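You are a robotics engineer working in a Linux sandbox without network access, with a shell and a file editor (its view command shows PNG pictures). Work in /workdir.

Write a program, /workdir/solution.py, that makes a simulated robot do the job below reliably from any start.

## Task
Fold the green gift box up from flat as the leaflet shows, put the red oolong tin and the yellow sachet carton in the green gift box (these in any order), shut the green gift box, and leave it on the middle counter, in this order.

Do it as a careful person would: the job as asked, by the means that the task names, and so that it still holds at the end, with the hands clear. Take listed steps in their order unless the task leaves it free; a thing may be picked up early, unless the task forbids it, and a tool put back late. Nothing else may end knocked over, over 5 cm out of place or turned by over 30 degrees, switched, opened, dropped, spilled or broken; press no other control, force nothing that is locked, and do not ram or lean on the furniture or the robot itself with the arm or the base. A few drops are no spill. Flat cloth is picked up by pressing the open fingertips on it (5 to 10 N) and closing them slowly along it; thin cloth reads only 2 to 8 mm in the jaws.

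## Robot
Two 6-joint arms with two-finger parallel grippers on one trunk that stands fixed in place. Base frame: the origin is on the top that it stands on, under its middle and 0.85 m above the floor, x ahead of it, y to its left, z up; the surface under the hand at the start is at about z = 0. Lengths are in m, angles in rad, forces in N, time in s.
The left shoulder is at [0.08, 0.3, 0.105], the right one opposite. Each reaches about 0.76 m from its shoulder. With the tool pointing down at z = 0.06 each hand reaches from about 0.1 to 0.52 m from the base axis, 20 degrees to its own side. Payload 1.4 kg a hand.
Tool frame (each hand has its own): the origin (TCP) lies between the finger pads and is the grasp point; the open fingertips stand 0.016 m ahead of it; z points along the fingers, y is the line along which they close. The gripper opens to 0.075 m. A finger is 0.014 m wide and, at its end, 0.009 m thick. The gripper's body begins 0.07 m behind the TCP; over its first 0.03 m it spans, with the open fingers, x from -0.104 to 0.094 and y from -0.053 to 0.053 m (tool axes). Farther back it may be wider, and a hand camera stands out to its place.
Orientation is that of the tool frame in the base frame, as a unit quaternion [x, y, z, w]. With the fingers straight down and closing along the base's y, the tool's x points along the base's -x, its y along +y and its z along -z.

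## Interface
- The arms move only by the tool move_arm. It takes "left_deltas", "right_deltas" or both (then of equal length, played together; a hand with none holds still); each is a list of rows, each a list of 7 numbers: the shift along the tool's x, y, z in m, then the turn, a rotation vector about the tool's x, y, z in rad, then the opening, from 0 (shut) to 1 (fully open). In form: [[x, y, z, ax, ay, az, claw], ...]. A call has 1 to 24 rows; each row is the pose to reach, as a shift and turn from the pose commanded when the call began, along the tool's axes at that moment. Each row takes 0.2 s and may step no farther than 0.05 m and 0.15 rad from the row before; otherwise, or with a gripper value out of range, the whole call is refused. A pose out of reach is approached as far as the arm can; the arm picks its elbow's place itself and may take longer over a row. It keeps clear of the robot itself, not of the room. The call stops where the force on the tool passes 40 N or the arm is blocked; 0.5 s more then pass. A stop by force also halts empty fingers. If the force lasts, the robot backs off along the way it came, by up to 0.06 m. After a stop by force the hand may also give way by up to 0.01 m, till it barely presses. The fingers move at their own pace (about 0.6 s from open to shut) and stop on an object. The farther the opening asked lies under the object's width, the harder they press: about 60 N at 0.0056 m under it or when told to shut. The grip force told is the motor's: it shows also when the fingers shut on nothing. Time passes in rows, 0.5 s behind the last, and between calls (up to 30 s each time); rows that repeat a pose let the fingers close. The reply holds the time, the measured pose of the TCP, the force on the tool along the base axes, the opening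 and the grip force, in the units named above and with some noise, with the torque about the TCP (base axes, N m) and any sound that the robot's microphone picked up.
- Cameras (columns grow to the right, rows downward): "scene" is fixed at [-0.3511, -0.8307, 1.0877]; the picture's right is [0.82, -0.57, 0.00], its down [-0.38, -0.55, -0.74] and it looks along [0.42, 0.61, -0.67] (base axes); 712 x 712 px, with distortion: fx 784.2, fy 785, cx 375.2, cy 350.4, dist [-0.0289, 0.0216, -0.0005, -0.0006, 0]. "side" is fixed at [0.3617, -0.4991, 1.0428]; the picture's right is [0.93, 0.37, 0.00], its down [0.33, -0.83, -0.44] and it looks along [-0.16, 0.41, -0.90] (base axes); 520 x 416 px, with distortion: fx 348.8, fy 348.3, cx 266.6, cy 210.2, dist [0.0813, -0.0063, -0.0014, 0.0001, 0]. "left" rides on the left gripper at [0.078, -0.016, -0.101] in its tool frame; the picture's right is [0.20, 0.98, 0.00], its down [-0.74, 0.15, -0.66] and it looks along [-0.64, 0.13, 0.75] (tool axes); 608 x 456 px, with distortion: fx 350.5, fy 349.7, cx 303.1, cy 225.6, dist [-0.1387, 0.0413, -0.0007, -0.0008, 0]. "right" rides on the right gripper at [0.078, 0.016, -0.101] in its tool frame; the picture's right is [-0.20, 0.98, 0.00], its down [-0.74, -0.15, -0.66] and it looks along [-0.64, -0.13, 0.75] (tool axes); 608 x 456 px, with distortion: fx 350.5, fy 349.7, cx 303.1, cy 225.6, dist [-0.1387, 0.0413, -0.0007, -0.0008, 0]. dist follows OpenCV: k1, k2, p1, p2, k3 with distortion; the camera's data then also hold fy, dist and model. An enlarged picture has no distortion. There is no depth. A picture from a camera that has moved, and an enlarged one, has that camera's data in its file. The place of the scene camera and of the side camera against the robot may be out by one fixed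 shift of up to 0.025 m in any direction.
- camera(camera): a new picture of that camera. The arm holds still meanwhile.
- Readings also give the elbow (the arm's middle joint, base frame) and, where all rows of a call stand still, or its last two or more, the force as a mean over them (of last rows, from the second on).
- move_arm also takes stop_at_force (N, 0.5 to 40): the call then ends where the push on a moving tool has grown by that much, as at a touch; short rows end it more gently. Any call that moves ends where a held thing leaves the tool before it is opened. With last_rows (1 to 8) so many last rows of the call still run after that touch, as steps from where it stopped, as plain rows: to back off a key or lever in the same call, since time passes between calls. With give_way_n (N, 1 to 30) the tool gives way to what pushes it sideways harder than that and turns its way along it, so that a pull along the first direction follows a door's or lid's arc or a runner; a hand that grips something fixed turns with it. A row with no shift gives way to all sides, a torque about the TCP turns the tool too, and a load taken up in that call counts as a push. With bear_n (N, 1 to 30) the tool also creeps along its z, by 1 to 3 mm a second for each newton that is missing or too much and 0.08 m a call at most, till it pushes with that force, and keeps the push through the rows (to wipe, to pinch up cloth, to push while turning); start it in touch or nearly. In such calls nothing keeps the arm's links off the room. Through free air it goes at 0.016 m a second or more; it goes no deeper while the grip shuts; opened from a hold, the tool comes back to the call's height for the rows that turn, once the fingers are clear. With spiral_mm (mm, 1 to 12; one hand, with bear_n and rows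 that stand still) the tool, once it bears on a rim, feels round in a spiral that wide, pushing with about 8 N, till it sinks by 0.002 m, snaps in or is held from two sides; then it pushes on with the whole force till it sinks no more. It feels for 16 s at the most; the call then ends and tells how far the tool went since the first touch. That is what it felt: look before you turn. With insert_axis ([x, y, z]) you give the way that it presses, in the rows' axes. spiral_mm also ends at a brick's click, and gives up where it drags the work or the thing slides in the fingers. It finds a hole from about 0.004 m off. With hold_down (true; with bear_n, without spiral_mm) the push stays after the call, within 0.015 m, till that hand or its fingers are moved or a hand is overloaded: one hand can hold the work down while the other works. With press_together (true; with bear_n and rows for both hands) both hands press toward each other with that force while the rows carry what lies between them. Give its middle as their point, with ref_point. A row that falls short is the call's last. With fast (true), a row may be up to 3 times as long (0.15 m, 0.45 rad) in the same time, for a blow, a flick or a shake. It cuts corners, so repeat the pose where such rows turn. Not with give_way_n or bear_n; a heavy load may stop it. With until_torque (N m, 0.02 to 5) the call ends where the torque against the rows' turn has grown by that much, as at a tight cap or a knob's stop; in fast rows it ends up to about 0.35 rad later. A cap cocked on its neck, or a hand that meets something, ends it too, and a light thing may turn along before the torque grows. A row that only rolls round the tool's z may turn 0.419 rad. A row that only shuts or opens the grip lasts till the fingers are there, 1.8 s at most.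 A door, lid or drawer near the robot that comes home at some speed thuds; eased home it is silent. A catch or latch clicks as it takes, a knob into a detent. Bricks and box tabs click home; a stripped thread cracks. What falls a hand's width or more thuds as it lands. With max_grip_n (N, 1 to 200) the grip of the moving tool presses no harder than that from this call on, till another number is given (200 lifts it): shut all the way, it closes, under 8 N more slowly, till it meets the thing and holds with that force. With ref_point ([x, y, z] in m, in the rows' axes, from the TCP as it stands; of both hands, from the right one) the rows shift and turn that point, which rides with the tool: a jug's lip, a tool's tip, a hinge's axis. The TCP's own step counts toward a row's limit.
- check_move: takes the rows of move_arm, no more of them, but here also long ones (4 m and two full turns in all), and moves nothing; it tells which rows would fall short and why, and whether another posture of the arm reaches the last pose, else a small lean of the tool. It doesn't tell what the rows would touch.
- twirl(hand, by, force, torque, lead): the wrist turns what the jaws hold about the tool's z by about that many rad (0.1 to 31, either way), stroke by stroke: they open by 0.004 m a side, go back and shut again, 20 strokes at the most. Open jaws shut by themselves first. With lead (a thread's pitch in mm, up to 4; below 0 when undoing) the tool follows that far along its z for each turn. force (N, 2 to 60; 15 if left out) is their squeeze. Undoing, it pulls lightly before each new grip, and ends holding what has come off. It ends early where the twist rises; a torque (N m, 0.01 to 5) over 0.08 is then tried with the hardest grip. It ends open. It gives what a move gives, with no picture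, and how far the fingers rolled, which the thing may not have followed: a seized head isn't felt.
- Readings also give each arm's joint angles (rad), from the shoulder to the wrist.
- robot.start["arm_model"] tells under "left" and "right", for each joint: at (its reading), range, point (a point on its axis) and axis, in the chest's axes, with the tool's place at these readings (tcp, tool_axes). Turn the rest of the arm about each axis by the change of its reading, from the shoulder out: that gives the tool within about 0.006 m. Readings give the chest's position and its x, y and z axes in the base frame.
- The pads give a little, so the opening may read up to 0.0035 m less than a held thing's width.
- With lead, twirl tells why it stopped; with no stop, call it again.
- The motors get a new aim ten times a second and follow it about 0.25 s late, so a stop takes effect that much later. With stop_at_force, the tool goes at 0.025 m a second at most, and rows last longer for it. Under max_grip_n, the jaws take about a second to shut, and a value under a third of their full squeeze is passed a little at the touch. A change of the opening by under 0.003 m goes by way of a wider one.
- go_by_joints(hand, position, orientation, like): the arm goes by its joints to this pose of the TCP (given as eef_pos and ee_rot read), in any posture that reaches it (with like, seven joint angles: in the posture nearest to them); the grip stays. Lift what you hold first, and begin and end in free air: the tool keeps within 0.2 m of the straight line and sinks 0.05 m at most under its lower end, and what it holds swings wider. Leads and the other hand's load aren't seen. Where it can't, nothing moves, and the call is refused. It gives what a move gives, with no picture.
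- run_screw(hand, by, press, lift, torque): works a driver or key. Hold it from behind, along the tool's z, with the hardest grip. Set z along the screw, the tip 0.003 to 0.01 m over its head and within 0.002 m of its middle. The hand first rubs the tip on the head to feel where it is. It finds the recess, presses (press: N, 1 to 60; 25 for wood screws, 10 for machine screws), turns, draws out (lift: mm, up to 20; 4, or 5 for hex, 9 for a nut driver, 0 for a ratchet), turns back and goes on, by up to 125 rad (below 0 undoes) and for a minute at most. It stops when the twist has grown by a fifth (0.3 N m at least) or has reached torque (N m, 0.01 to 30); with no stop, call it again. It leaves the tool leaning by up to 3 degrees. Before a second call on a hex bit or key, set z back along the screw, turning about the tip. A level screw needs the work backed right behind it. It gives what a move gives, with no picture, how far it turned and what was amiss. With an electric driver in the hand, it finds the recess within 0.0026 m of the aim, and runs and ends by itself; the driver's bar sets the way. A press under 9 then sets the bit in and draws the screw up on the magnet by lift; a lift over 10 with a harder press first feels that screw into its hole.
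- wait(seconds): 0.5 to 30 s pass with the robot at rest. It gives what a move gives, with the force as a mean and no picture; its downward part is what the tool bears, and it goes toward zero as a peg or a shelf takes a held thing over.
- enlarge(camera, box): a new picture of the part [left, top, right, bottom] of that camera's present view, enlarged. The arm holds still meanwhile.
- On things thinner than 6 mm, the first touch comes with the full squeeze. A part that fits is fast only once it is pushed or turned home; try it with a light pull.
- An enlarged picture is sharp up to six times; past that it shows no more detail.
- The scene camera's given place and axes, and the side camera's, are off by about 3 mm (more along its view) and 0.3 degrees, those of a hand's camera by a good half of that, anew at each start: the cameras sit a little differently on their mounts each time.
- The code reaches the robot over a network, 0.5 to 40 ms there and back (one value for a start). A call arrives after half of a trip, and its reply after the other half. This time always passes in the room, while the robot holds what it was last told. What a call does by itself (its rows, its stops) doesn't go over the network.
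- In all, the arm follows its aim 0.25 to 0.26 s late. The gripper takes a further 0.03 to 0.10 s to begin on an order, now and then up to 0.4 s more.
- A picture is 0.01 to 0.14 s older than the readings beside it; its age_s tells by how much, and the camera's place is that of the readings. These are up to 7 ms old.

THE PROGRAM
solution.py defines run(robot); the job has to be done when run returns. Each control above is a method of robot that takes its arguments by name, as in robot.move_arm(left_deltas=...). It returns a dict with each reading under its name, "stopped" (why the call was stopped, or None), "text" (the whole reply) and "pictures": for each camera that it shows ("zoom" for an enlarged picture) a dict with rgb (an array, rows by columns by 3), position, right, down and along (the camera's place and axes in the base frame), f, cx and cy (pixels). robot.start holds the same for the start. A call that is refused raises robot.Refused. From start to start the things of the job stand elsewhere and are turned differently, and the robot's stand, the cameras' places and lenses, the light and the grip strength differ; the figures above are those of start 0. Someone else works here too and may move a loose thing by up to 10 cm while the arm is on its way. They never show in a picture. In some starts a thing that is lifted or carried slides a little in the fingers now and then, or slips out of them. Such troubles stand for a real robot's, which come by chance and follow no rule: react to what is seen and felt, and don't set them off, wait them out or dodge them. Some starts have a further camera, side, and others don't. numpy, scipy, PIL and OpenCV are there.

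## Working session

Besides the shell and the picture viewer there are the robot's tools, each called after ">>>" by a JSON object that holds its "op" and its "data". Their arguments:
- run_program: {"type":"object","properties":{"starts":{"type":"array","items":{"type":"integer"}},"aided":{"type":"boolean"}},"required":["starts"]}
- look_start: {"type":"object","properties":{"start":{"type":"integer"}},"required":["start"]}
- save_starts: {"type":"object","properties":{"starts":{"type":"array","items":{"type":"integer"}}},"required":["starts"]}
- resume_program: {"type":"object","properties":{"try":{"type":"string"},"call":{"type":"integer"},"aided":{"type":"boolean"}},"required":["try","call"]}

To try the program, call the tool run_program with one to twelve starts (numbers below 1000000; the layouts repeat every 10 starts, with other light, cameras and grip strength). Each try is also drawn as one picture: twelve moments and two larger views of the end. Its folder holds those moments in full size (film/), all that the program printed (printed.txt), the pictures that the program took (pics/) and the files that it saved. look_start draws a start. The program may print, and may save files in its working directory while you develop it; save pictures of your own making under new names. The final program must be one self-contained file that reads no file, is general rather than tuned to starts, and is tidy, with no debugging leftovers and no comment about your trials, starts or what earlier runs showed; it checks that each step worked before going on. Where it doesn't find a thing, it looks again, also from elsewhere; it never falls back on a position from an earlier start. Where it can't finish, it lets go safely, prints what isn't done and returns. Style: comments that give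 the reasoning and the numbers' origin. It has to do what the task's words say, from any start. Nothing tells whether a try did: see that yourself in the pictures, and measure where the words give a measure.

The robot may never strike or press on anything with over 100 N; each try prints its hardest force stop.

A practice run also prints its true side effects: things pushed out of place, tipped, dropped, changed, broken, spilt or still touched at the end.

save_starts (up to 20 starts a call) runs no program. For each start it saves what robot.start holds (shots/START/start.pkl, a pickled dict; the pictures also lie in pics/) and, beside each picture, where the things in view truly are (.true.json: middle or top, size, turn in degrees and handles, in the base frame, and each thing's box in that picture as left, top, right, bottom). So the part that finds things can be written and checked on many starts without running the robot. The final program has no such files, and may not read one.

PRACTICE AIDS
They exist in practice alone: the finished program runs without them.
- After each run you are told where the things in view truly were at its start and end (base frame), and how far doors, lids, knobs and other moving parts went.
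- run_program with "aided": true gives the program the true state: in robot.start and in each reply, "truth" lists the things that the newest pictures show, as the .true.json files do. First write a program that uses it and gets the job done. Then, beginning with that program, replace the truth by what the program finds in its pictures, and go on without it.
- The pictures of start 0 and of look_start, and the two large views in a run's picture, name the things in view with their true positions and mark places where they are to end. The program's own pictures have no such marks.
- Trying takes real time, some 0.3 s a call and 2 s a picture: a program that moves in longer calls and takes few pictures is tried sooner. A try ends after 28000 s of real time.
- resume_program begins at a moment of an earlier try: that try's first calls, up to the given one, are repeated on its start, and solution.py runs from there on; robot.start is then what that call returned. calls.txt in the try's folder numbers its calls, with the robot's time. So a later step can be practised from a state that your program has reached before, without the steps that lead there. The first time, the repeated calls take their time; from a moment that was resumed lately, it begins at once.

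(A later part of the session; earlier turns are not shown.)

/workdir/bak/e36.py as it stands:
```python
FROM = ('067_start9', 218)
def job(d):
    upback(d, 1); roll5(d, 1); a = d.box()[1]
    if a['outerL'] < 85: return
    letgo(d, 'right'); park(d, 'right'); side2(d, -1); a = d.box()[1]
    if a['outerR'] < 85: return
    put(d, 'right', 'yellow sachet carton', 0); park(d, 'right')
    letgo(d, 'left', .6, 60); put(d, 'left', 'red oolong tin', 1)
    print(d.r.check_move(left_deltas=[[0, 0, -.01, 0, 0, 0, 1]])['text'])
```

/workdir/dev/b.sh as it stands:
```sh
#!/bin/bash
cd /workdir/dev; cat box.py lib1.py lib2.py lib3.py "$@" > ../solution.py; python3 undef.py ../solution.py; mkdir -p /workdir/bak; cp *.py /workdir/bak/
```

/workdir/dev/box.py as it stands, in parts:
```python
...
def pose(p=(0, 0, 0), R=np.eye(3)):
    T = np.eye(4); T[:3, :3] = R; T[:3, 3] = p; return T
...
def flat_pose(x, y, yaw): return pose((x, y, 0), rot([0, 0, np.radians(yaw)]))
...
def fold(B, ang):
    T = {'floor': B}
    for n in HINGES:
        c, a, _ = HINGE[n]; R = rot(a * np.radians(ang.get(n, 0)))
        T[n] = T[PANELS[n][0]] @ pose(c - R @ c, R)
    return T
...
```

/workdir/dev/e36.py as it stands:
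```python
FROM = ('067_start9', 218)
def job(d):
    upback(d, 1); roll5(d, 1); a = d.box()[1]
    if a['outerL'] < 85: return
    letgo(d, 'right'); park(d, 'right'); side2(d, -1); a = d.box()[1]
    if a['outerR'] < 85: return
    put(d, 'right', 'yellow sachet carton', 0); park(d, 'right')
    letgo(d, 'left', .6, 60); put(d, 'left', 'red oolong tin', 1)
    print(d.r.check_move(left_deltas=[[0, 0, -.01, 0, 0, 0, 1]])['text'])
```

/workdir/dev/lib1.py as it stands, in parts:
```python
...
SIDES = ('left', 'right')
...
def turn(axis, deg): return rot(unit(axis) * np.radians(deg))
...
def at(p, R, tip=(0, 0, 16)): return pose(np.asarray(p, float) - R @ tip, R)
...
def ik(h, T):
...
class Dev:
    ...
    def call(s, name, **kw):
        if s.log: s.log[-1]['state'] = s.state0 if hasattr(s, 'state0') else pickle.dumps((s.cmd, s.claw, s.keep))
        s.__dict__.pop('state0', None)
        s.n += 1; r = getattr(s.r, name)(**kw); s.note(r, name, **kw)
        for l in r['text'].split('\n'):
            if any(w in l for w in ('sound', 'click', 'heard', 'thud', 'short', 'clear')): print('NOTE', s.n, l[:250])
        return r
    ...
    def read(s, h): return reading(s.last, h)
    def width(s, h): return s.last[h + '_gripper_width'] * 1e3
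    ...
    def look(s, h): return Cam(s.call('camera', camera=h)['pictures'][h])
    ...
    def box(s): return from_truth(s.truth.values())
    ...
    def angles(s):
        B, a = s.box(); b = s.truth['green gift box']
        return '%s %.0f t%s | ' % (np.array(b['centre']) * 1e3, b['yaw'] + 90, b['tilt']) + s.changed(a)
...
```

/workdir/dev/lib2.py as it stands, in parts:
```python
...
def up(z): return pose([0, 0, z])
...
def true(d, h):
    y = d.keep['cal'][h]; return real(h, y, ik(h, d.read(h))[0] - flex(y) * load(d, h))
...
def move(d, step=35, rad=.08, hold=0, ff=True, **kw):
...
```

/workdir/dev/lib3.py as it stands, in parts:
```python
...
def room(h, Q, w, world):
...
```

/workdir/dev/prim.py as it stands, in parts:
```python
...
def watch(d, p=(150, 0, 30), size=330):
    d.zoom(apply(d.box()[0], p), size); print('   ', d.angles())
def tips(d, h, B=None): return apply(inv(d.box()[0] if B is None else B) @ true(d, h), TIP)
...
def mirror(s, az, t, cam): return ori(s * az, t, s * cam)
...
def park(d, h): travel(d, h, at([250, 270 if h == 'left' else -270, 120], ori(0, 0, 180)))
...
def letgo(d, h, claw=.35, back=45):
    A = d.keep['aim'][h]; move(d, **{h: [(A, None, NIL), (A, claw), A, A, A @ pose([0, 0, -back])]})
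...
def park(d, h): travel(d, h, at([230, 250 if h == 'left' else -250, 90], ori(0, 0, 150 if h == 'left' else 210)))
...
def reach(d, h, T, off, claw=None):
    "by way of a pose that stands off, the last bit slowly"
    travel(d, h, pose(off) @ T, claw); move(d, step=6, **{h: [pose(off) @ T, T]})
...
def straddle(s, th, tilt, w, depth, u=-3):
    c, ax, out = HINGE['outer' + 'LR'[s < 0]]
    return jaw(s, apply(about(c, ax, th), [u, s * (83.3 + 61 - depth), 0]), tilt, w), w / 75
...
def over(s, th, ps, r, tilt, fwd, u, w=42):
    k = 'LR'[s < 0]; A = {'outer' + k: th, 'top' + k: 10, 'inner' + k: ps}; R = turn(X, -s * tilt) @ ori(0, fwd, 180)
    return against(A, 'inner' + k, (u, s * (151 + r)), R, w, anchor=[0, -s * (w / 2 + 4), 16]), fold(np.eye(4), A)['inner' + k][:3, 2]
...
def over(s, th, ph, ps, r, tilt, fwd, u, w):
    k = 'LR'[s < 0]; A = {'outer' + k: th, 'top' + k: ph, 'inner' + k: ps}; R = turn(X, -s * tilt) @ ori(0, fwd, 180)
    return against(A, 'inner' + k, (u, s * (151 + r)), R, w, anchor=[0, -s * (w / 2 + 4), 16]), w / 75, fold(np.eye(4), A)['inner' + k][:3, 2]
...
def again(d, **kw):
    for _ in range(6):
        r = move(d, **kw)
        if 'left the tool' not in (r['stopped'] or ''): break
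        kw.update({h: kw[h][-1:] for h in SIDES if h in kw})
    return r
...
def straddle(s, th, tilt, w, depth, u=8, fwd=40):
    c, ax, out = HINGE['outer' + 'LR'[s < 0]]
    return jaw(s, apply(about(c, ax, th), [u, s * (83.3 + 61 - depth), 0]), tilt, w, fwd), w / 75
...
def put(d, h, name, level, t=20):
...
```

>>> {"op": "resume_program", "data": {"try": "071_start9", "call": 236, "aided": true}}

```text
start 9: the program ran to its end; ended at 512 s after 32 calls; force stops 0; side effects: gift box front is still touched; gift box left side is still touched; gift box left inner is still touched; picture: runs/072_start9/film.png
truly, at the start (base frame, m): green gift box middle [0.133, 0.069, 0.002], turned -102.0 degrees; red oolong tin middle [0.289, 0.321, 0.009], turned 114.0 degrees; green gift box inside top [0.137, 0.068, 0.003], turned -102.0 degrees; yellow sachet carton middle [0.372, -0.156, 0.009], turned 23.0 degrees; middle counter top [0.23, 0.02, 0.0], turned -90.0 degrees; gift box leaflet middle [0.504, 0.117, 0.133], turned -90.0 degrees; green gift box left lid wing middle [0.311, 0.128, 0.002], turned to 0.0 degrees (shut 90.0, open 0.0); green gift box left back ear middle [0.233, 0.153, 0.002], turned to 0.0 degrees (shut 90.0, open 0.0); green gift box left inner wall middle [0.17, 0.246, 0.002], turned to -0.0 degrees (shut 90.0, open 0.0); green gift box left wall top middle [0.163, 0.213, 0.002], turned to -0.0 degrees (shut 90.0, open 0.0); green gift box left outer wall middle [0.156, 0.18, 0.002], turned to -0.0 degrees (shut 90.0, open 0.0); green gift box right lid wing middle [0.273, -0.057, 0.002], turned to 0.0 degrees (shut 90.0, open 0.0); green gift box tuck flap middle [0.367, 0.02, 0.002], turned to -0.0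 degrees (shut 90.0, open 0.0); green gift box lid middle [0.292, 0.035, 0.002], turned to -0.0 degrees (shut 90.0, open 0.0); green gift box back wall middle [0.213, 0.052, 0.002], turned to -0.0 degrees (shut 90.0, open 0.0); green gift box right back ear middle [0.191, -0.048, 0.002], turned to 0.0 degrees (shut 90.0, open 0.0)
truly, at the end (base frame, m): green gift box middle [0.239, -0.029, 0.002], turned -89.0 degrees; red oolong tin middle [0.299, 0.338, 0.009], turned 126.0 degrees; green gift box inside top [0.243, -0.029, 0.003], turned -89.0 degrees; yellow sachet carton middle [0.372, -0.156, 0.009], turned 23.0 degrees; middle counter top [0.23, 0.02, 0.0], turned -90.0 degrees; green gift box left wall top middle [0.237, 0.052, 0.063], turned to 88.9 degrees (shut 90.0, open 0.0); green gift box left inner wall middle [0.238, 0.037, 0.036], turned to 69.5 degrees (shut 90.0, open 0.0); green gift box left outer wall middle [0.237, 0.055, 0.032], turned to 88.7 degrees (shut 90.0, open 0.0); green gift box left front ear middle [0.208, 0.05, 0.031], turned to 89.4 degrees (shut 90.0, open 0.0); green gift box right front ear middle [0.186, -0.133, 0.031], turned to -10.5 degrees (shut 90.0, open 0.0); green gift box left back ear middle [0.269, 0.052, 0.033], turned to 89.2 degrees (shut 90.0, open 0.0); green gift box front wall middle [0.188, -0.031, 0.032], turned to 89.6 degrees (shut 90.0, open 0.0); green gift box right outer wall middle [0.242, -0.143, 0.002], turned to 0.0 degrees (shut 90.0, open 0.0); green gift box left lid wing middle [0.301, 0.066, 0.112], turned to -0.4 degrees (shut 90.0, open 0.0); green gift box back wall middle [0.294, -0.028, 0.032], turned to 84.1 degrees (shut 90.0, open 0.0); green gift box right back ear middle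 [0.301, -0.13, 0.03], turned to -13.3 degrees (shut 90.0, open 0.0)
truly, parts that move: green gift box left lid wing turns from 90 (shut) to 0 (open) degrees: 0 at the start, -1.2 to 0 on the way, -0.4 at the end; green gift box left back ear turns from 90 (shut) to 0 (open) degrees: 0 at the start, 0 to 90 on the way, 89.2 at the end; green gift box left inner wall turns from 90 (shut) to 0 (open) degrees: -0 at the start, -0 to 74.6 on the way, 69.5 at the end; green gift box left wall top turns from 90 (shut) to 0 (open) degrees: -0 at the start, -0 to 99.7 on the way, 88.9 at the end; green gift box left outer wall turns from 90 (shut) to 0 (open) degrees: -0 at the start, -0 to 90.4 on the way, 88.7 at the end; green gift box right lid wing turns from 90 (shut) to 0 (open) degrees: 0 at the start, -5.3 to 0 on the way, -5.3 at the end; green gift box tuck flap turns from 90 (shut) to 0 (open) degrees: -0 at the start, -0 to -0 on the way, -0 at the end; green gift box lid turns from 90 (shut) to 0 (open) degrees: -0 at the start, -2.5 to -0 on the way, -1.5 at the end
237 start l [ 8.  75.  32.9] e[ 2. -3.  4.] r[-0. -1.  0.] F[-1.  5.  4.] w22 [246. -32.   3.] 0 t1 | back=89 bearL=89 bearR=-13 fearL=89 fearR=-11 front=89 innerL=63 outerL=89 topL=98 tuck=44 wingR=-5
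239 lean l [-1.4 75.  40. ] e[10. -0.  4.] r[ 0. -2.  1.] F[-1.  5. -2.] w22 [244. -31.   4.] 1 t1 | back=86 innerL=58 lid=-2
241 16 l [-3.  77.1 36.8] e[ 8. -2.  2.] r[-1. -2.  1.] F[ 1. -2.  6.] w17 [244. -31.   2.] 1 t0 | innerL=73 topL=90
243 grip g8 None l [-2.9 77.1 36.7] e[ 8. -2.  2.] r[-1. -2.  1.] F[ 0. -3.  6.] w17 [244. -31.   2.] 1 t0 | 
245 slide g9 l [-2.6 77.5 32.1] e[ 9. -3.  2.] r[-1. -2.  1.] F[-0.  2. 14.] w19 [244. -31.   1.] 1 t0 | innerL=70 topL=92
      {'outerL': 89.0, 'topL': 92.5, 'innerL': 70.5}
247 slide g10 l [-4.4 75.1 22.5] e[ 7. -5. -4.] r[-2. -2.  1.] F[ 1.  2. 15.] w22 [244. -31.   1.] 1 t0 | 
      {'outerL': 89.0, 'topL': 92.5, 'innerL': 70.5}
249 slide g10 l [-5.8 75.5 17.2] e[ 5. -5. -5.] r[-2. -1.  1.] F[ 2. -3. 16.] w23 [244. -31.   1.] 1 t0 | 
      {'outerL': 89.0, 'topL': 92.5, 'innerL': 70.6}
252 loose l [-5.9 74.7 27. ] e[-1. -2.  0.] r[-0.  0.  0.] F[ 0.  2. -0.] w23 [239. -28.   2.] 2 t1 | back=85
254 up l [-6.  75.  34.4] e[-1. -0. -0.] r[-0.  0.  0.] F[ 0. -0. -4.] w23 [239. -28.   3.] 2 t1 | innerL=69 topL=90
256 grip g8 None l [-6.4 76.1 36.1] e[-1.  1.  2.] r[0. 0. 0.] F[ 0.  3. -2.] w18 [239. -28.   3.] 2 t1 | innerL=74
258 slide g11 l [-5.5 76.9 30.3] e[ 1. -2. -0.] r[-2. -0.  1.] F[-4.  3. 15.] w19 [239. -29.   1.] 1 t0 | 
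      {'outerL': 89.0, 'topL': 90.5, 'innerL': 73.4}
260 slide g15 l [-7.7 78.6 23.4] e[-1.  0. -3.] r[-1.  0.  1.] F[-1.  2. 22.] w20 [239. -29.   1.] 1 t0 | 
      {'outerL': 89.0, 'topL': 90.5, 'innerL': 73.4}
262 slide g14 l [-7.5 78.1 16. ] e[-1. -0. -7.] r[-1.  1.  1.] F[-1. -0. 22.] w21 [239. -29.   1.] 1 t0 | 
      {'outerL': 89.0, 'topL': 89.7, 'innerL': 74.6}
265 loose l [-8.5 75.  25.9] e[-2. -2. -1.] r[-0. -0.  0.] F[-1.  2.  0.] w23 [239. -29.   2.] 1 t0 | innerL=72
267 up l [-7.7 76.  34.7] e[-1. -0.  0.] r[0. 0. 0.] F[ 0. -1. -4.] w23 [239. -29.   2.] 1 t0 | innerL=70
every row is in reach
```

```bash
cd /workdir/dev; cat > e37.py <<'E'
FROM = ('071_start9', 236)
def job(d):
    s = 1; h = 'left'; B = d.box()[0]
    def W(depth, w, fwd=40, u=8): return B @ straddle(s, 90, 0, w, depth, u, fwd)[0]
    def show(t): d.look(h); d.shown = {}; print(d.n, t, tips(d, h), np.round(d.last['left_wrist_force']), 'w%.1f g%.0f' % (d.width(h), d.last['left_finger_force']), d.last['stopped'], {k: v for k, v in d.box()[1].items() if k in ('outerL', 'topL', 'innerL')})
    def grip(g, n=6): d.claw[h] = 0; d.call('move_arm', left_deltas=[[0] * 7] * n, max_grip_n=g); show('grip %d' % g)
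    move(d, step=6, left=[(W(30, 16, 28, -6), None, NIL)]); show('lean')
    for g in (20, 30, 45): grip(g)
    for g in (10, 14):
        grip(g, 3)
        for z, F in ((33, 10), (37, 18), (41, 22)):
            move(d, step=2, hold=1, left=[(W(z, 9.5, 28, -6), None, -F * Z)]); show('slide')
        move(d, step=6, hold=2, left=[(W(38, 9.5, 28, -6), None, NIL), (W(38, 12, 28, -6), .3)]); d.call('wait', seconds=1); show('loose')
        move(d, step=6, hold=2, left=[W(30, 14, 28, -6)]); show('up'); grip(45)
E
./b.sh prim.py e37.py
```

```text
built
```

>>> {"op": "resume_program", "data": {"try": "071_start9", "call": 236, "aided": true}}

```text
start 9: the program ran to its end; ended at 513 s after 38 calls; force stops 2, the hardest at 46 N; side effects: gift box front is still touched; gift box left side is still touched; gift box left inner is still touched; picture: runs/073_start9/film.png
truly, at the start (base frame, m): green gift box middle [0.133, 0.069, 0.002], turned -102.0 degrees; red oolong tin middle [0.289, 0.321, 0.009], turned 114.0 degrees; green gift box inside top [0.137, 0.068, 0.003], turned -102.0 degrees; yellow sachet carton middle [0.372, -0.156, 0.009], turned 23.0 degrees; middle counter top [0.23, 0.02, 0.0], turned -90.0 degrees; gift box leaflet middle [0.504, 0.117, 0.133], turned -90.0 degrees; green gift box left lid wing middle [0.311, 0.128, 0.002], turned to 0.0 degrees (shut 90.0, open 0.0); green gift box left back ear middle [0.233, 0.153, 0.002], turned to 0.0 degrees (shut 90.0, open 0.0); green gift box left inner wall middle [0.17, 0.246, 0.002], turned to -0.0 degrees (shut 90.0, open 0.0); green gift box left wall top middle [0.163, 0.213, 0.002], turned to -0.0 degrees (shut 90.0, open 0.0); green gift box left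 outer wall middle [0.156, 0.18, 0.002], turned to -0.0 degrees (shut 90.0, open 0.0); green gift box right lid wing middle [0.273, -0.057, 0.002], turned to 0.0 degrees (shut 90.0, open 0.0); green gift box tuck flap middle [0.367, 0.02, 0.002], turned to -0.0 degrees (shut 90.0, open 0.0); green gift box lid middle [0.292, 0.035, 0.002], turned to -0.0 degrees (shut 90.0, open 0.0); green gift box back wall middle [0.213, 0.052, 0.002], turned to -0.0 degrees (shut 90.0, open 0.0); green gift box right back ear middle [0.191, -0.048, 0.002], turned to 0.0 degrees (shut 90.0, open 0.0)
truly, at the end (base frame, m): green gift box middle [0.244, -0.031, 0.002], turned -90.0 degrees; red oolong tin middle [0.299, 0.338, 0.009], turned 126.0 degrees; green gift box inside top [0.248, -0.031, 0.003], turned -90.0 degrees; yellow sachet carton middle [0.372, -0.156, 0.009], turned 23.0 degrees; middle counter top [0.23, 0.02, 0.0], turned -90.0 degrees; green gift box left inner wall middle [0.244, 0.046, 0.033], turned to 87.4 degrees (shut 90.0, open 0.0); green gift box left outer wall middle [0.244, 0.052, 0.032], turned to 90.3 degrees (shut 90.0, open 0.0); green gift box left wall top middle [0.244, 0.049, 0.062], turned to 93.0 degrees (shut 90.0, open 0.0); green gift box right front ear middle [0.189, -0.133, 0.03], turned to -10.5 degrees (shut 90.0, open 0.0); green gift box left back ear middle [0.275, 0.049, 0.032], turned to 89.8 degrees (shut 90.0, open 0.0); green gift box front wall middle [0.192, -0.031, 0.032], turned to 89.2 degrees (shut 90.0, open 0.0); green gift box right outer wall middle [0.245, -0.145, 0.002], turned to 0.1 degrees (shut 90.0, open 0.0); green gift box left lid wing middle [0.303, 0.064, 0.112], turned to -0.2 degrees (shut 90.0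, open 0.0); green gift box back wall middle [0.298, -0.031, 0.032], turned to 86.6 degrees (shut 90.0, open 0.0); green gift box right back ear middle [0.303, -0.132, 0.03], turned to -13.3 degrees (shut 90.0, open 0.0); green gift box lid middle [0.303, -0.031, 0.112], turned to -1.3 degrees (shut 90.0, open 0.0)
truly, parts that move: green gift box left lid wing turns from 90 (shut) to 0 (open) degrees: 0 at the start, -0.2 to 0 on the way, -0.2 at the end; green gift box left back ear turns from 90 (shut) to 0 (open) degrees: 0 at the start, 0 to 89.8 on the way, 89.8 at the end; green gift box left inner wall turns from 90 (shut) to 0 (open) degrees: -0 at the start, -0 to 110.7 on the way, 87.4 at the end; green gift box left wall top turns from 90 (shut) to 0 (open) degrees: -0 at the start, -0 to 98.3 on the way, 93 at the end; green gift box left outer wall turns from 90 (shut) to 0 (open) degrees: -0 at the start, -0 to 90.3 on the way, 90.3 at the end; green gift box right lid wing turns from 90 (shut) to 0 (open) degrees: 0 at the start, -5.3 to 0 on the way, -5.3 at the end; green gift box tuck flap turns from 90 (shut) to 0 (open) degrees: -0 at the start, -0 to -0 on the way, -0 at the end; green gift box lid turns from 90 (shut) to 0 (open) degrees: -0 at the start, -2.1 to -0 on the way, -1.3 at the end
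238 lean [ 5.6 75.1 36. ] [ 0.  3. -1.] w21.9 g2 None {'outerL': 89.0, 'topL': 98.1, 'innerL': 60.8}
240 grip 20 [ 4.  76.3 35.4] [ 2. -4.  2.] w18.6 g17 None {'outerL': 89.3, 'topL': 91.9, 'innerL': 71.0}
242 grip 30 [ 3.9 76.1 35.3] [ 1. -3.  3.] w17.8 g26 None {'outerL': 89.7, 'topL': 89.6, 'innerL': 73.7}
244 grip 45 [ 4.4 80.7 36.5] [ 2. -5.  3.] w8.7 g42 None {'outerL': 90.0, 'topL': 69.3, 'innerL': 110.7}
246 grip 10 [ 4.5 80.7 36.3] [ 2. -3.  2.] w8.7 g42 None {'outerL': 90.0, 'topL': 69.3, 'innerL': 110.7}
248 slide [ 4.2 83.  33.7] [-1. -3. 22.] w8.6 g42 None {'outerL': 89.9, 'topL': 69.7, 'innerL': 110.3}
250 slide [ 3.7 83.9 31. ] [-2.  1. 37.] w8.6 g43 None {'outerL': 89.9, 'topL': 71.0, 'innerL': 109.1}
NOTE 251 heard: click
STOP 251 stopped in row 3 (left hand): the force on the tool passed its limit at 42 N (the readings are from after the stop); the commanded
252 slide [ 3.9 81.4 25.1] [-2.  3.  0.] w9.5 g8 stopped in row 3 (left hand): the force on the tool passed its limit at 42 N (the readings are from after the stop); the commanded pose is now the measured one {'outerL': 89.6, 'topL': 86.7, 'innerL': 93.7}
255 loose [-6.  81.  24.9] [-1.  5. -2.] w22.3 g0 None {'outerL': 89.5, 'topL': 86.1, 'innerL': 93.2}
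257 up [-6.8 84.2 32.3] [-0. -0. -4.] w22.3 g0 None {'outerL': 89.5, 'topL': 86.1, 'innerL': 93.2}
259 grip 45 [-6.4 81.3 33.2] [-0.  4. -1.] w8.9 g43 None {'outerL': 89.6, 'topL': 85.8, 'innerL': 94.6}
261 grip 14 [-6.8 81.1 33.3] [ 1. -0. -0.] w8.9 g42 None {'outerL': 89.6, 'topL': 85.8, 'innerL': 94.6}
263 slide [-6.2 81.9 30.7] [-5. -3. 20.] w8.9 g43 None {'outerL': 89.6, 'topL': 85.9, 'innerL': 94.5}
265 slide [-7.8 84.1 27.4] [-2. -3. 36.] w8.9 g43 None {'outerL': 89.6, 'topL': 86.3, 'innerL': 94.2}
STOP 266 stopped in row 3 (left hand): the force on the tool passed its limit at 46 N (the readings are from after the stop); the commanded
267 slide [-6.3 82.1 27.5] [-2.  4. 12.] w9.3 g14 stopped in row 3 (left hand): the force on the tool passed its limit at 46 N (the readings are from after the stop); the commanded pose is now the measured one {'outerL': 89.6, 'topL': 94.8, 'innerL': 85.6}
270 loose [-8.1 83.2 17.2] [-1.  4. -0.] w22.3 g0 None {'outerL': 89.5, 'topL': 93.8, 'innerL': 85.6}
272 up [-8.2 84.1 25.8] [ 0. -0. -3.] w22.3 g0 None {'outerL': 89.5, 'topL': 93.8, 'innerL': 85.6}
274 grip 45 [-8.2 81.7 27.2] [0. 1. 0.] w8.9 g42 None {'outerL': 90.3, 'topL': 93.0, 'innerL': 87.4}
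```

```bash
cd /workdir/dev
cat >> prim.py <<'E'
def roll5(d, s, free=None):
    k = 'LR'[s < 0]; h = SIDES[s < 0]; n = 'inner' + k; B, a = d.box()
    def V(*x, F=1.5): T, c, m = over(s, *x); return B @ T, c, F * B[:3, :3] @ m
    def W(tilt, w, depth, F=0): T, c = straddle(s, 90, tilt, w, depth, -4, 33); return B @ T, c, -F * Z
    def show(t): d.look(h); print(d.n, t, tips(d, h), np.round(d.last[h + '_wrist_force']), 'w%.1f g%.0f' % (d.width(h), d.last[h + '_finger_force']), [round(d.box()[1][m + k]) for m in ('outer', 'top', 'inner')], d.angles())
    x0 = (a['outer' + k], a['top' + k], a[n], 26, 36, 20, -5, 44); T, c, _ = V(*x0); reach(d, h, pose([0, 7 * s, 0]) @ T, [0, 12 * s, 8], c)
    move(d, step=7, **{h: [V(*x0), V(70, 45, 5, 26, 36, 30, 0, 44), V(90, 55, 8, 26, 36, 35, 3, 44), V(90, 75, 10, 26, 34, 36, 3, 42, F=2.5), V(90, 92, 12, 26, 30, 36, 2, 40, F=3)]}); show('over')
    again(d, step=6, hold=1, **{h: [W(20, 36, 22), W(8, 30, 30), W(0, 22, 34)]}); show('astride')
    again(d, step=6, hold=5, **{h: [(W(0, 12, 34)[0], 0)]}); show('squeeze'); G = true(d, h); d.keep['aim'][h] = G
    again(d, hold=1, **{h: [(G, 0, -18 * Z)]})
    again(d, step=1, hold=2, **{h: [(up(-1) @ G, 7 / 75), (up(-3) @ G, 8 / 75), (up(-5) @ G, 9 / 75)]}); show('seat'); G = W(0, 9.7, 38)[0]
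    again(d, hold=3, **{h: [(G, .3, NIL), (G, .8)]}); move(d, hold=1, **{h: [(up(60) @ G, .8)]}); d.call('wait', seconds=1); show('away'); watch(d, (0, 0, 50), 380)
E
sed -i '$d' e36.py; ./b.sh prim.py e36.py
```

```text
built
```

>>> {"op": "resume_program", "data": {"try": "067_start9", "call": 218, "aided": true}}

```text
start 9: the program ran to its end; ended at 643 s after 89 calls; force stops 0; side effects: gift box flap is still touched; gift box right side is still touched; gift box right inner is still touched; gift box left side is still touched; gift box left inner is still touched; picture: runs/074_start9/film.png
truly, at the start (base frame, m): green gift box middle [0.133, 0.069, 0.002], turned -102.0 degrees; red oolong tin middle [0.289, 0.321, 0.009], turned 114.0 degrees; green gift box inside top [0.137, 0.068, 0.003], turned -102.0 degrees; yellow sachet carton middle [0.372, -0.156, 0.009], turned 23.0 degrees; middle counter top [0.23, 0.02, 0.0], turned -90.0 degrees; gift box leaflet middle [0.504, 0.117, 0.133], turned -90.0 degrees; green gift box left lid wing middle [0.311, 0.128, 0.002], turned to 0.0 degrees (shut 90.0, open 0.0); green gift box left back ear middle [0.233, 0.153, 0.002], turned to 0.0 degrees (shut 90.0, open 0.0); green gift box left inner wall middle [0.17, 0.246, 0.002], turned to -0.0 degrees (shut 90.0, open 0.0); green gift box left wall top middle [0.163, 0.213, 0.002], turned to -0.0 degrees (shut 90.0, open 0.0); green gift box left outer wall middle [0.156, 0.18, 0.002], turned to -0.0 degrees (shut 90.0, open 0.0); green gift box right lid wing middle [0.273, -0.057, 0.002], turned to 0.0 degrees (shut 90.0, open 0.0); green gift box tuck flap middle [0.367, 0.02, 0.002], turned to -0.0 degrees (shut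 90.0, open 0.0); green gift box lid middle [0.292, 0.035, 0.002], turned to -0.0 degrees (shut 90.0, open 0.0); green gift box back wall middle [0.213, 0.052, 0.002], turned to -0.0 degrees (shut 90.0, open 0.0); green gift box right back ear middle [0.191, -0.048, 0.002], turned to 0.0 degrees (shut 90.0, open 0.0)
truly, at the end (base frame, m): green gift box middle [0.241, 0.033, 0.002], turned -89.0 degrees; red oolong tin middle [0.299, 0.338, 0.009], turned 126.0 degrees; yellow sachet carton middle [0.372, -0.157, 0.009], turned 24.0 degrees; green gift box right wall top middle [0.242, -0.047, 0.062], turned to 97.7 degrees (shut 90.0, open 0.0); green gift box left wall top middle [0.24, 0.112, 0.063], turned to 84.3 degrees (shut 90.0, open 0.0); green gift box left inner wall middle [0.24, 0.109, 0.033], turned to 96.1 degrees (shut 90.0, open 0.0); green gift box left outer wall middle [0.24, 0.116, 0.032], turned to 90.4 degrees (shut 90.0, open 0.0); green gift box right inner wall middle [0.242, -0.021, 0.042], turned to 33.1 degrees (shut 90.0, open 0.0); green gift box right outer wall middle [0.242, -0.051, 0.032], turned to 89.8 degrees (shut 90.0, open 0.0); green gift box left front ear middle [0.21, 0.112, 0.031], turned to 89.9 degrees (shut 90.0, open 0.0); green gift box right front ear middle [0.212, -0.048, 0.031], turned to 89.5 degrees (shut 90.0, open 0.0); green gift box left back ear middle [0.271, 0.113, 0.032], turned to 89.9 degrees (shut 90.0, open 0.0); green gift box right back ear middle [0.273, -0.047, 0.032], turned to 90.0 degrees (shut 90.0, open 0.0); green gift box right lid wing middle [0.303, -0.061, 0.112], turned to -3.1 degrees (shut 90.0, open 0.0); green gift box front wall middle [0.189, 0.032, 0.032], turned to 88.1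 degrees (shut 90.0, open 0.0); green gift box left lid wing middle [0.3, 0.128, 0.112], turned to -0.2 degrees (shut 90.0, open 0.0)
truly, parts that move: green gift box left lid wing turns from 90 (shut) to 0 (open) degrees: 0 at the start, -1.2 to 0 on the way, -0.2 at the end; green gift box left back ear turns from 90 (shut) to 0 (open) degrees: 0 at the start, 0 to 90 on the way, 89.9 at the end; green gift box left inner wall turns from 90 (shut) to 0 (open) degrees: -0 at the start, -0 to 109.6 on the way, 96.1 at the end; green gift box left wall top turns from 90 (shut) to 0 (open) degrees: -0 at the start, -0 to 98.9 on the way, 84.3 at the end; green gift box left outer wall turns from 90 (shut) to 0 (open) degrees: -0 at the start, -0 to 90.4 on the way, 90.4 at the end; green gift box right lid wing turns from 90 (shut) to 0 (open) degrees: 0 at the start, -7.7 to 0 on the way, -3.1 at the end; green gift box tuck flap turns from 90 (shut) to 0 (open) degrees: -0 at the start, -0 to 39.2 on the way, 39.2 at the end; green gift box lid turns from 90 (shut) to 0 (open) degrees: -0 at the start, -1.5 to 0.2 on the way, 0.2 at the end
0 t0 | innerR=14 topR=15
260 (0, 36) r [ -21.3 -202.6   38.4] e[-1.  7.  2.] r[1. 0. 0.] F[ 1. -3. -3.] w0 [243.  30.   2.] 0 t0 | topR=27
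261 (0, 50) r [ -21.5 -191.8   48.7] e[-1.  7.  1.] r[1. 0. 0.] F[-2. -6. -1.] w0 [243.  30.   2.] 0 t0 | topR=40
264 rest r [ -23.4 -232.8   51.8] e[-3. -2.  2.] r[-0.  1. -0.] F[ 1.  1. -3.] w0 [243.  31.   2.] 0 t0 | innerR=1 topR=20
268 shut l [-3.  81.7 38.1] e[ 1. -1. -2.] r[-1. -0.  0.] F[ 0. -2.  0.] w8 [241.  28.   2.] 0 t0 | innerL=96
    [240.  29.   2.] 0 t0 | 
270 side l [-4.4 81.7 37.9] e[-1.  0. -2.] r[-0.  0.  0.] F[-1.  1.  5.] w8 [240.  29.   2.] 0 t0 | 
274 bearR60 r [  20.7 -109.6   11.3] e[-4. -1. -3.] r[-0.  1.  0.] F[ 5. -0. -2.] w0 [239.  30.   2.] -1 t0 | bearR=55
276 bearR135 r [ 21.4 -59.   13.1] e[ 2.  0. -1.] r[-1. -1. -0.] F[-4. -6. -0.] w0 [240.  32.   2.] 0 t0 | bearL=90 bearR=144 wingR=-8
    [241.  32.   2.] 0 t0 | bearR=84 wingR=-6
283 fearR60 r [ -21.2 -105.4   14.2] e[0. 2. 1.] r[0. 0. 0.] F[-5. -2. -2.] w0 [241.  32.   2.] 0 t0 | fearR=69
285 fearR135 r [-16.5 -56.1  13.7] e[0. 2. 0.] r[ 0. -1.  1.] F[-1. -3.  1.] w0 [241.  32.   2.] 0 t0 | bearR=99 fearR=135
    [241.  32.   2.] 0 t0 | bearR=84 fearR=79
291 pre r [ -26.6 -170.1   12.6] e[-1. -1.  1.] r[-1.  0. -2.] F[-3. -7. -0.] w75 [242.  32.   2.] 1 t1 | 
293 p2 r [ -23.7 -140.5   53.2] e[ 2.  2. -1.] r[ 0. -1.  0.] F[4. 2. 3.] w18 [242.  36.   2.] 1 t0 | innerR=12 outerR=8 topR=67
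295 pinch r [ -11.2 -147.5   38.6] e[ 0. -0. -1.] r[-0. -0.  1.] F[ 0. -0.  1.] w2 [242.  35.   2.] 1 t0 | outerR=4 topR=73
297 up r [-14.3 -88.5  97.9] e[-4. -1. -2.] r[-1.  0.  1.] F[-3. -7. -6.] w2 [242.  31.   3.] 1 t1 | bearR=89 fearR=89 innerR=-7 outerR=87 topR=2 wingR=-3
301 rest r [ -14.  -128.5  133.4] e[-3. -3. -1.] r[-0.  0.  0.] F[ 1.  0. -3.] w52 [242.  31.   2.] 1 t0 | fearR=86 innerR=1 lid=0 outerR=58 topR=22
    [242.  31.   2.] 1 t0 | 
BEFORE ROLL {'front': 88, 'back': 86, 'lid': 0, 'tuck': 39, 'fearL': 90, 'bearL': 90, 'wingL': 0, 'outerL': 90, 'topL': 84, 'innerL': 96, 'fearR': 86, 'bearR': 89, 'wingR': -3, 'outerR': 58, 'topR': 22, 'innerR': 1}
306 over [ -1.3 -72.3  44.6] [-2. -3.  1.] w40.5 g1 [90, 98, 11] [242.  31.   2.] 1 t0 | fearR=90 innerR=11 outerR=90 topR=98
NOTE 307 right hand out of reach, approached as far as the arm can: row 6 (row 6: the arm would meet the other arm; short by 0.005 m and 0.105 rad)
FAILED Short() [('run', 470), ('job', 866), ('side2', 825), ('roll5', 857), ('again', 671), ('move', 296), ('go', 223)]
```

```bash
cd /workdir; sed -n 1,20p runs/074_start9/printed.txt | cut -c1-200
```

```text
    [244. -28.   6.] 0 t3 | back=76 bearL=88 bearR=-13 fearL=85 fearR=-11 front=89 outerL=46 outerR=3 topL=20 tuck=44 wingR=-5
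222 pushed l [58.8 87.  98.5] e[ 2.  0. -2.] r[-0. -1. -0.] F[ 6. -0.  1.] w0 [244. -28.   6.] 0 t3 | 
    [244. -28.   6.] 0 t3 | back=89
228 over [-1.6 71.9 51.5] [0. 2. 2.] w39.7 g1 [90, 99, 16] [245. -29.   5.] 0 t3 | fearL=89 innerL=16 outerL=90 topL=99
230 astride [-1.3 74.5 32.1] [1. 3. 0.] w22.3 g1 [90, 99, 60] [244. -32.   2.] 0 t0 | innerL=60 outerR=0
232 squeeze [-0.  82.7 33. ] [-1. -3. 11.] w9.0 g21 [90, 70, 110] [245. -33.   2.] 0 t0 | innerL=110 topL=70
NOTE 234 heard: click
235 seat [-4.8 81.7 18. ] [ 3. -4.  7.] w9.8 g6 [90, 87, 93] [244. -32.   2.] 0 t0 | innerL=93 topL=87
239 away [-3.4 87.8 84.9] [-0. -1. -4.] w59.3 g0 [90, 86, 93] [244. -31.   2.] 0 t0 | lid=-2
    [244. -31.   2.] 0 t0 | 
245 shut l [-3.1 81.5 40.3] e[ 2. -1.  0.] r[-1. -0.  0.] F[ 1. -3.  2.] w8 [244. -34.   2.] 0 t0 | back=86
    [243.  26.   3.] 0 t1 | tuck=39
247 side l [-3.5 82.5 39.7] e[ 2. -6. -0.] r[-2. -0.  0.] F[ 2. -5.  3.] w8 [243.  26.   3.] 0 t1 | 
250 touch left -0.4 F8
251 hold l [ -10.5 -100.7    7.8] e[-1.  1. -1.] r[-1.  0. -0.] F[ 3. -4. 13.] w0 [243.  27.   2.] 0 t0 | topL=85
253 seen r [0.3 0.6 4.1] [-1.4  2.4 -1.1] 0.44 131
254 touch right 0.7 F26
255 pre r [ -22.  -219.    -1.5] e[-2.  0.  1.] r[-0.  1.  0.] F[ -2. -10.   2.] w0 [243.  28.   2.] 0 t0 | 
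258 (0, 12) r [ -20.5 -216.3   10.8] e[-1.  4. -0.] r[ 0. -0.  0.] F[ 1. -7. -3.] w0 [242.  30.   2.] 0 t0 | innerR=6 topR=7
259 (0, 24) r [ -21.5 -210.5   26. ] e[-1.  6.  2.] r[1. 0. 0.] F[-3. -6. -2.] w0 [243.  30.   2.] 0 t0 | innerR=14 topR=15
```

```bash
cd /workdir/dev; cat >> prim.py <<'E'
def rollB(d, s):
    k = 'LR'[s < 0]; h = SIDES[s < 0]; B, a = d.box()
    def W(tilt, w, depth, F=0): T, c = straddle(s, 90, tilt, w, depth, -4, 33); return B @ T, c, -F * Z
    def show(t): d.look(h); print(d.n, t, tips(d, h), np.round(d.last[h + '_wrist_force']), 'w%.1f g%.0f' % (d.width(h), d.last[h + '_finger_force']), [round(d.box()[1][m + k]) for m in ('outer', 'top', 'inner')], d.angles())
    again(d, step=6, hold=1, **{h: [W(20, 36, 22), W(8, 30, 30), W(0, 22, 34)]}); show('astride')
    again(d, step=6, hold=5, **{h: [(W(0, 12, 34)[0], 0)]}); show('squeeze'); G = true(d, h); d.keep['aim'][h] = G
    again(d, hold=1, **{h: [(G, 0, -18 * Z)]})
    again(d, step=1, hold=2, **{h: [(up(-1) @ G, 7 / 75), (up(-3) @ G, 8 / 75), (up(-5) @ G, 9 / 75)]}); show('seat'); G = W(0, 9.7, 38)[0]
    again(d, hold=3, **{h: [(G, .3, NIL), (G, .8)]}); move(d, hold=1, **{h: [(up(60) @ G, .8)]}); d.call('wait', seconds=1); show('away'); watch(d, (0, 0, 50), 380)
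E
cat > e38.py <<'E'
FROM = ('074_start9', 306)
def job(d):
    d.look('right'); print(d.angles()); letgo(d, 'left', .5, 60); park(d, 'left'); rollB(d, -1); a = d.box()[1]
    if a['outerR'] < 85: return
    put(d, 'right', 'yellow sachet carton', 0); park(d, 'right')
    put(d, 'left', 'red oolong tin', 1); park(d, 'left'); watch(d, (0, 0, 50), 380)
E
./b.sh prim.py e38.py
```

```text
built
```

>>> {"op": "resume_program", "data": {"try": "074_start9", "call": 306, "aided": true}}

```text
start 9: the program ran to its end; ended at 739 s after 41 calls; force stops 2, the hardest at 56 N; side effects: none; picture: runs/075_start9/film.png
truly, at the start (base frame, m): green gift box middle [0.133, 0.069, 0.002], turned -102.0 degrees; red oolong tin middle [0.289, 0.321, 0.009], turned 114.0 degrees; green gift box inside top [0.137, 0.068, 0.003], turned -102.0 degrees; yellow sachet carton middle [0.372, -0.156, 0.009], turned 23.0 degrees; middle counter top [0.23, 0.02, 0.0], turned -90.0 degrees; gift box leaflet middle [0.504, 0.117, 0.133], turned -90.0 degrees; green gift box left lid wing middle [0.311, 0.128, 0.002], turned to 0.0 degrees (shut 90.0, open 0.0); green gift box left back ear middle [0.233, 0.153, 0.002], turned to 0.0 degrees (shut 90.0, open 0.0); green gift box left inner wall middle [0.17, 0.246, 0.002], turned to -0.0 degrees (shut 90.0, open 0.0); green gift box left wall top middle [0.163, 0.213, 0.002], turned to -0.0 degrees (shut 90.0, open 0.0); green gift box left outer wall middle [0.156, 0.18, 0.002], turned to -0.0 degrees (shut 90.0, open 0.0); green gift box right lid wing middle [0.273, -0.057, 0.002], turned to 0.0 degrees (shut 90.0, open 0.0); green gift box tuck flap middle [0.367, 0.02, 0.002], turned to -0.0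 degrees (shut 90.0, open 0.0); green gift box lid middle [0.292, 0.035, 0.002], turned to -0.0 degrees (shut 90.0, open 0.0); green gift box back wall middle [0.213, 0.052, 0.002], turned to -0.0 degrees (shut 90.0, open 0.0); green gift box right back ear middle [0.191, -0.048, 0.002], turned to 0.0 degrees (shut 90.0, open 0.0)
truly, at the end (base frame, m): green gift box middle [0.27, 0.053, 0.002], turned -62.0 degrees; red oolong tin middle [0.268, 0.049, 0.029], turned 116.0 degrees; green gift box inside top [0.273, 0.055, 0.003], turned -62.0 degrees; yellow sachet carton middle [0.252, 0.02, 0.031], turned 115.0 degrees; middle counter top [0.23, 0.02, 0.0], turned -90.0 degrees; green gift box left lid wing middle [0.281, 0.166, 0.112], turned to 1.3 degrees (shut 90.0, open 0.0); green gift box left wall top middle [0.231, 0.123, 0.063], turned to 83.9 degrees (shut 90.0, open 0.0); green gift box left back ear middle [0.26, 0.138, 0.033], turned to 89.4 degrees (shut 90.0, open 0.0); green gift box left outer wall middle [0.23, 0.126, 0.032], turned to 89.5 degrees (shut 90.0, open 0.0); green gift box left inner wall middle [0.233, 0.12, 0.034], turned to 95.4 degrees (shut 90.0, open 0.0); green gift box left front ear middle [0.204, 0.108, 0.032], turned to 89.4 degrees (shut 90.0, open 0.0); green gift box lid middle [0.326, 0.083, 0.112], turned to -1.4 degrees (shut 90.0, open 0.0); green gift box tuck flap middle [0.311, 0.075, 0.175], turned to 65.9 degrees (shut 90.0, open 0.0); green gift box back wall middle [0.318, 0.079, 0.032], turned to 84.2 degrees (shut 90.0, open 0.0); green gift box right front ear middle [0.28, -0.033, 0.032], turned to 89.4 degrees (shut 90.0, open 0.0); green gift box front wall middle [0.222, 0.027, 0.032], turned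 to 85.0 degrees (shut 90.0, open 0.0)
truly, parts that move: green gift box left lid wing turns from 90 (shut) to 0 (open) degrees: 0 at the start, -1.2 to 7.1 on the way, 1.3 at the end; green gift box left back ear turns from 90 (shut) to 0 (open) degrees: 0 at the start, 0 to 90 on the way, 89.4 at the end; green gift box left inner wall turns from 90 (shut) to 0 (open) degrees: -0 at the start, -0 to 110 on the way, 95.4 at the end; green gift box left wall top turns from 90 (shut) to 0 (open) degrees: -0 at the start, -0 to 98.7 on the way, 83.9 at the end; green gift box left outer wall turns from 90 (shut) to 0 (open) degrees: -0 at the start, -0 to 90.4 on the way, 89.5 at the end; green gift box right lid wing turns from 90 (shut) to 0 (open) degrees: 0 at the start, -6.1 to 0 on the way, -3.1 at the end; green gift box tuck flap turns from 90 (shut) to 0 (open) degrees: -0 at the start, -0 to 132.3 on the way, 65.9 at the end; green gift box lid turns from 90 (shut) to 0 (open) degrees: -0 at the start, -8.6 to 9.5 on the way, -1.4 at the end
[241.  31.   2.] 1 t0 | back=86 bearL=90 bearR=89 fearL=90 fearR=89 front=88 innerL=96 innerR=13 outerL=90 outerR=89 topL=84 topR=97 tuck=39 wingR=-3
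312 astride [ -2.2 -77.3  31.7] [1. 4. 3.] w20.6 g4 [89, 98, 63] [239.  37.   1.] 1 t0 | innerR=63
314 squeeze [ -1.3 -83.8  31.5] [-3.  1.  6.] w8.5 g49 [90, 71, 109] [241.  41.   4.] 1 t2 | innerR=109 topR=71
NOTE 316 heard: click
317 seat [ -6.1 -82.6  15.1] [2. 2. 7.] w9.6 g6 [90, 95, 85] [236.  36.   3.] 1 t1 | innerR=85 topR=95
321 away [ -3.6 -83.1  86.5] [ 1.  0. -4.] w59.7 g0 [90, 93, 86] [236.  31.   2.] 2 t1 | topR=93
    [236.  31.   2.] 2 t1 | 
326 grip r [ 129.  -191.8    4.2] e[4. 1. 0.] r[ 0. -1.  0.] F[-4. -2.  0.] w54 [237.  30.   2.] 3 t0 | 
327 up r [ 121.4 -194.5   84.8] e[-4. -2.  1.] r[-0.  1.  0.] F[ 2.  2. -2.] w53 [237.  30.   2.] 3 t0 | 
q[ 63  14 113  33  -5 -30] tuck:-16 front:-4 floor:0 lid:16 | q[ 65   8 102  50  -4 -29] tuck:10 front:18
STOP 330 stopped in row 12 (right hand): the held thing left the tool; the commanded pose is now the measured one
330 in r [-39.1 -13.3  13.4] e[0. 0. 0.] r[0. 0. 0.] F[ 0.  2. -4.] w43 [259.  54.   3.] 25 t1 | front=91 tuck=131 wingL=7
[-32. -19.  31.] 113.0 [261.  53.   2.] 26 t0 | tuck=48 wingL=3
337 grip l [175.4 240.8   2.5] e[-0.  1. -1.] r[ 0. -0.  0.] F[-0.  1.  1.] w52 [262.  43.   2.] 29 t0 | tuck=60 wingL=1
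338 up l [171.3 241.   82.4] e[-4. -1. -2.] r[-0.  1. -0.] F[-1.  1. -4.] w51 [262.  43.   2.] 29 t0 | 
q[-55   3 121  35  -4   7] yellow sachet carton:-5 front:-1 tuck:1 lid:16 | q[-57  -1 108  53  -4   5] tuck:-11 front:26
STOP 341 stopped in row 12 (left hand): the force on the tool passed its limit at 56 N (the readings are from after the stop); the commande
341 in l [-21.6   0.1  55.1] e[0. 0. 0.] r[0. 0. 0.] F[-1.  2.  4.] w52 [268.  52.   2.] 28 t0 | lid=-5 tuck=132
STOP 342 stopped in row 3 (left hand): the force on the tool passed its limit at 47 N (the readings are from after the stop); the commanded
[-4. -3. 29.] 116.0 [270.  53.   2.] 28 t0 | back=84 front=85 lid=-2 tuck=67
    [270.  53.   2.] 28 t0 |
```

```bash
cd /workdir/dev
cat all.py; cat > t.py <<'E'
from all import *
exec(open('lib3.py').read())
import itertools
ang = dict(front=88, back=87, tuck=42, **{n+k: 90 for n in ('fear','bear','outer','top','inner') for k in 'LR'})
for h, s in (('right', -1), ('left', 1)):
  for yaw in (0, 15*s):
    B = flat_pose(240, 0, yaw); W = dict(box=fold(B, ang), items={}, leaflet=400, arms={}); out = []
    for z0, lam, t, u0, v0, iy in itertools.product((30, 38), (5, 12, 19, 26), (0, 15, 30), (0, 5, 10), (-10, 0, 10), (0, 10, 20)):
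        G = B @ at([u0, v0 * s, z0], turn(Y, -lam) @ turn(Z, s * iy) @ mirror(s, 270, t, 90)); g = []
        for dz in (0, 25):
            H = pose([-dz * .35, 0, dz]) @ G; q, m = ik(h, H); r = room(h, q, 60, W); g.append(min([(round(float(v.min())), n) for n, v in r.items()] + [(round(m * 150), 'ik')]))
        out.append((min(g), z0, lam, t, u0, v0, iy))
    for z in (30, 38): print(h, yaw, sorted([o for o in out if o[1] == z], reverse=True)[:3])
E
python3 t.py
```

```text
exec(open('/workdir/dev/box.py').read()); exec(open('/workdir/dev/lib1.py').read()); exec(open('/workdir/dev/lib2.py').read()); exec(open('/workdir/dev/lib3.py').read())
from viz import load as loadpic
from PIL import Image
def shots(D):
    "(log entry, last readings, truth so far, Cam) for every picture of a run"
    D=glob.glob('/workdir/runs/%s*'%D)[0]; L=pickle.load(open(D+'/log.pkl','rb')); th={}; out=[]
    fs=sorted(f for f in glob.glob(D+'/pics/*.png') if '/000_' not in f); es=[]
    for e in L:
        if 'left_eef_pos' in e: last=e
        for t in e.get('truth',[]) or []: th[t['name']]=t
        if e['what'] in('camera','enlarge'): es.append((e,last,dict(th)))
    return [(*x,f) for x,f in zip(es[-len(fs):],fs)]Traceback (most recent call last):
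  File "/workdir/dev/t.py", line 9, in <module>
    G = B @ at([u0, v0 * s, z0], turn(Y, -lam) @ turn(Z, s * iy) @ mirror(s, 270, t, 90)); g = []
                                                                   ^^^^^^
NameError: name 'mirror' is not defined
```

```bash
cd /workdir/dev; sed -i "s/^exec(open('lib3.py').read())/exec(open('prim.py').read())/" t.py; python3 t.py
```

```text
right 0 [((5, 'back'), 30, 12, 0, 10, 0, 0), ((5, 'back'), 30, 12, 0, 10, -10, 0), ((4, 'front'), 30, 12, 0, 5, 10, 0)]
right 0 [((7, 'front'), 38, 12, 15, 5, -10, 0), ((6, 'front'), 38, 19, 0, 10, 10, 0), ((6, 'front'), 38, 19, 0, 10, 0, 0)]
right -15 [((5, 'back'), 30, 12, 0, 10, 10, 0), ((5, 'back'), 30, 12, 0, 10, 0, 0), ((5, 'back'), 30, 12, 0, 10, -10, 0)]
right -15 [((7, 'front'), 38, 12, 15, 5, -10, 0), ((6, 'front'), 38, 19, 0, 10, 10, 0), ((6, 'front'), 38, 19, 0, 10, 0, 0)]
left 0 [((5, 'back'), 30, 12, 0, 10, 0, 0), ((5, 'back'), 30, 12, 0, 10, -10, 0), ((4, 'front'), 30, 12, 0, 5, 10, 0)]
left 0 [((7, 'front'), 38, 12, 15, 5, -10, 0), ((6, 'front'), 38, 19, 0, 10, 10, 0), ((6, 'front'), 38, 19, 0, 10, 0, 0)]
left 15 [((5, 'back'), 30, 12, 0, 10, 10, 0), ((5, 'back'), 30, 12, 0, 10, 0, 0), ((5, 'back'), 30, 12, 0, 10, -10, 0)]
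left 15 [((7, 'front'), 38, 12, 15, 5, -10, 0), ((6, 'front'), 38, 19, 0, 10, 10, 0), ((6, 'front'), 38, 19, 0, 10, 0, 0)]
```

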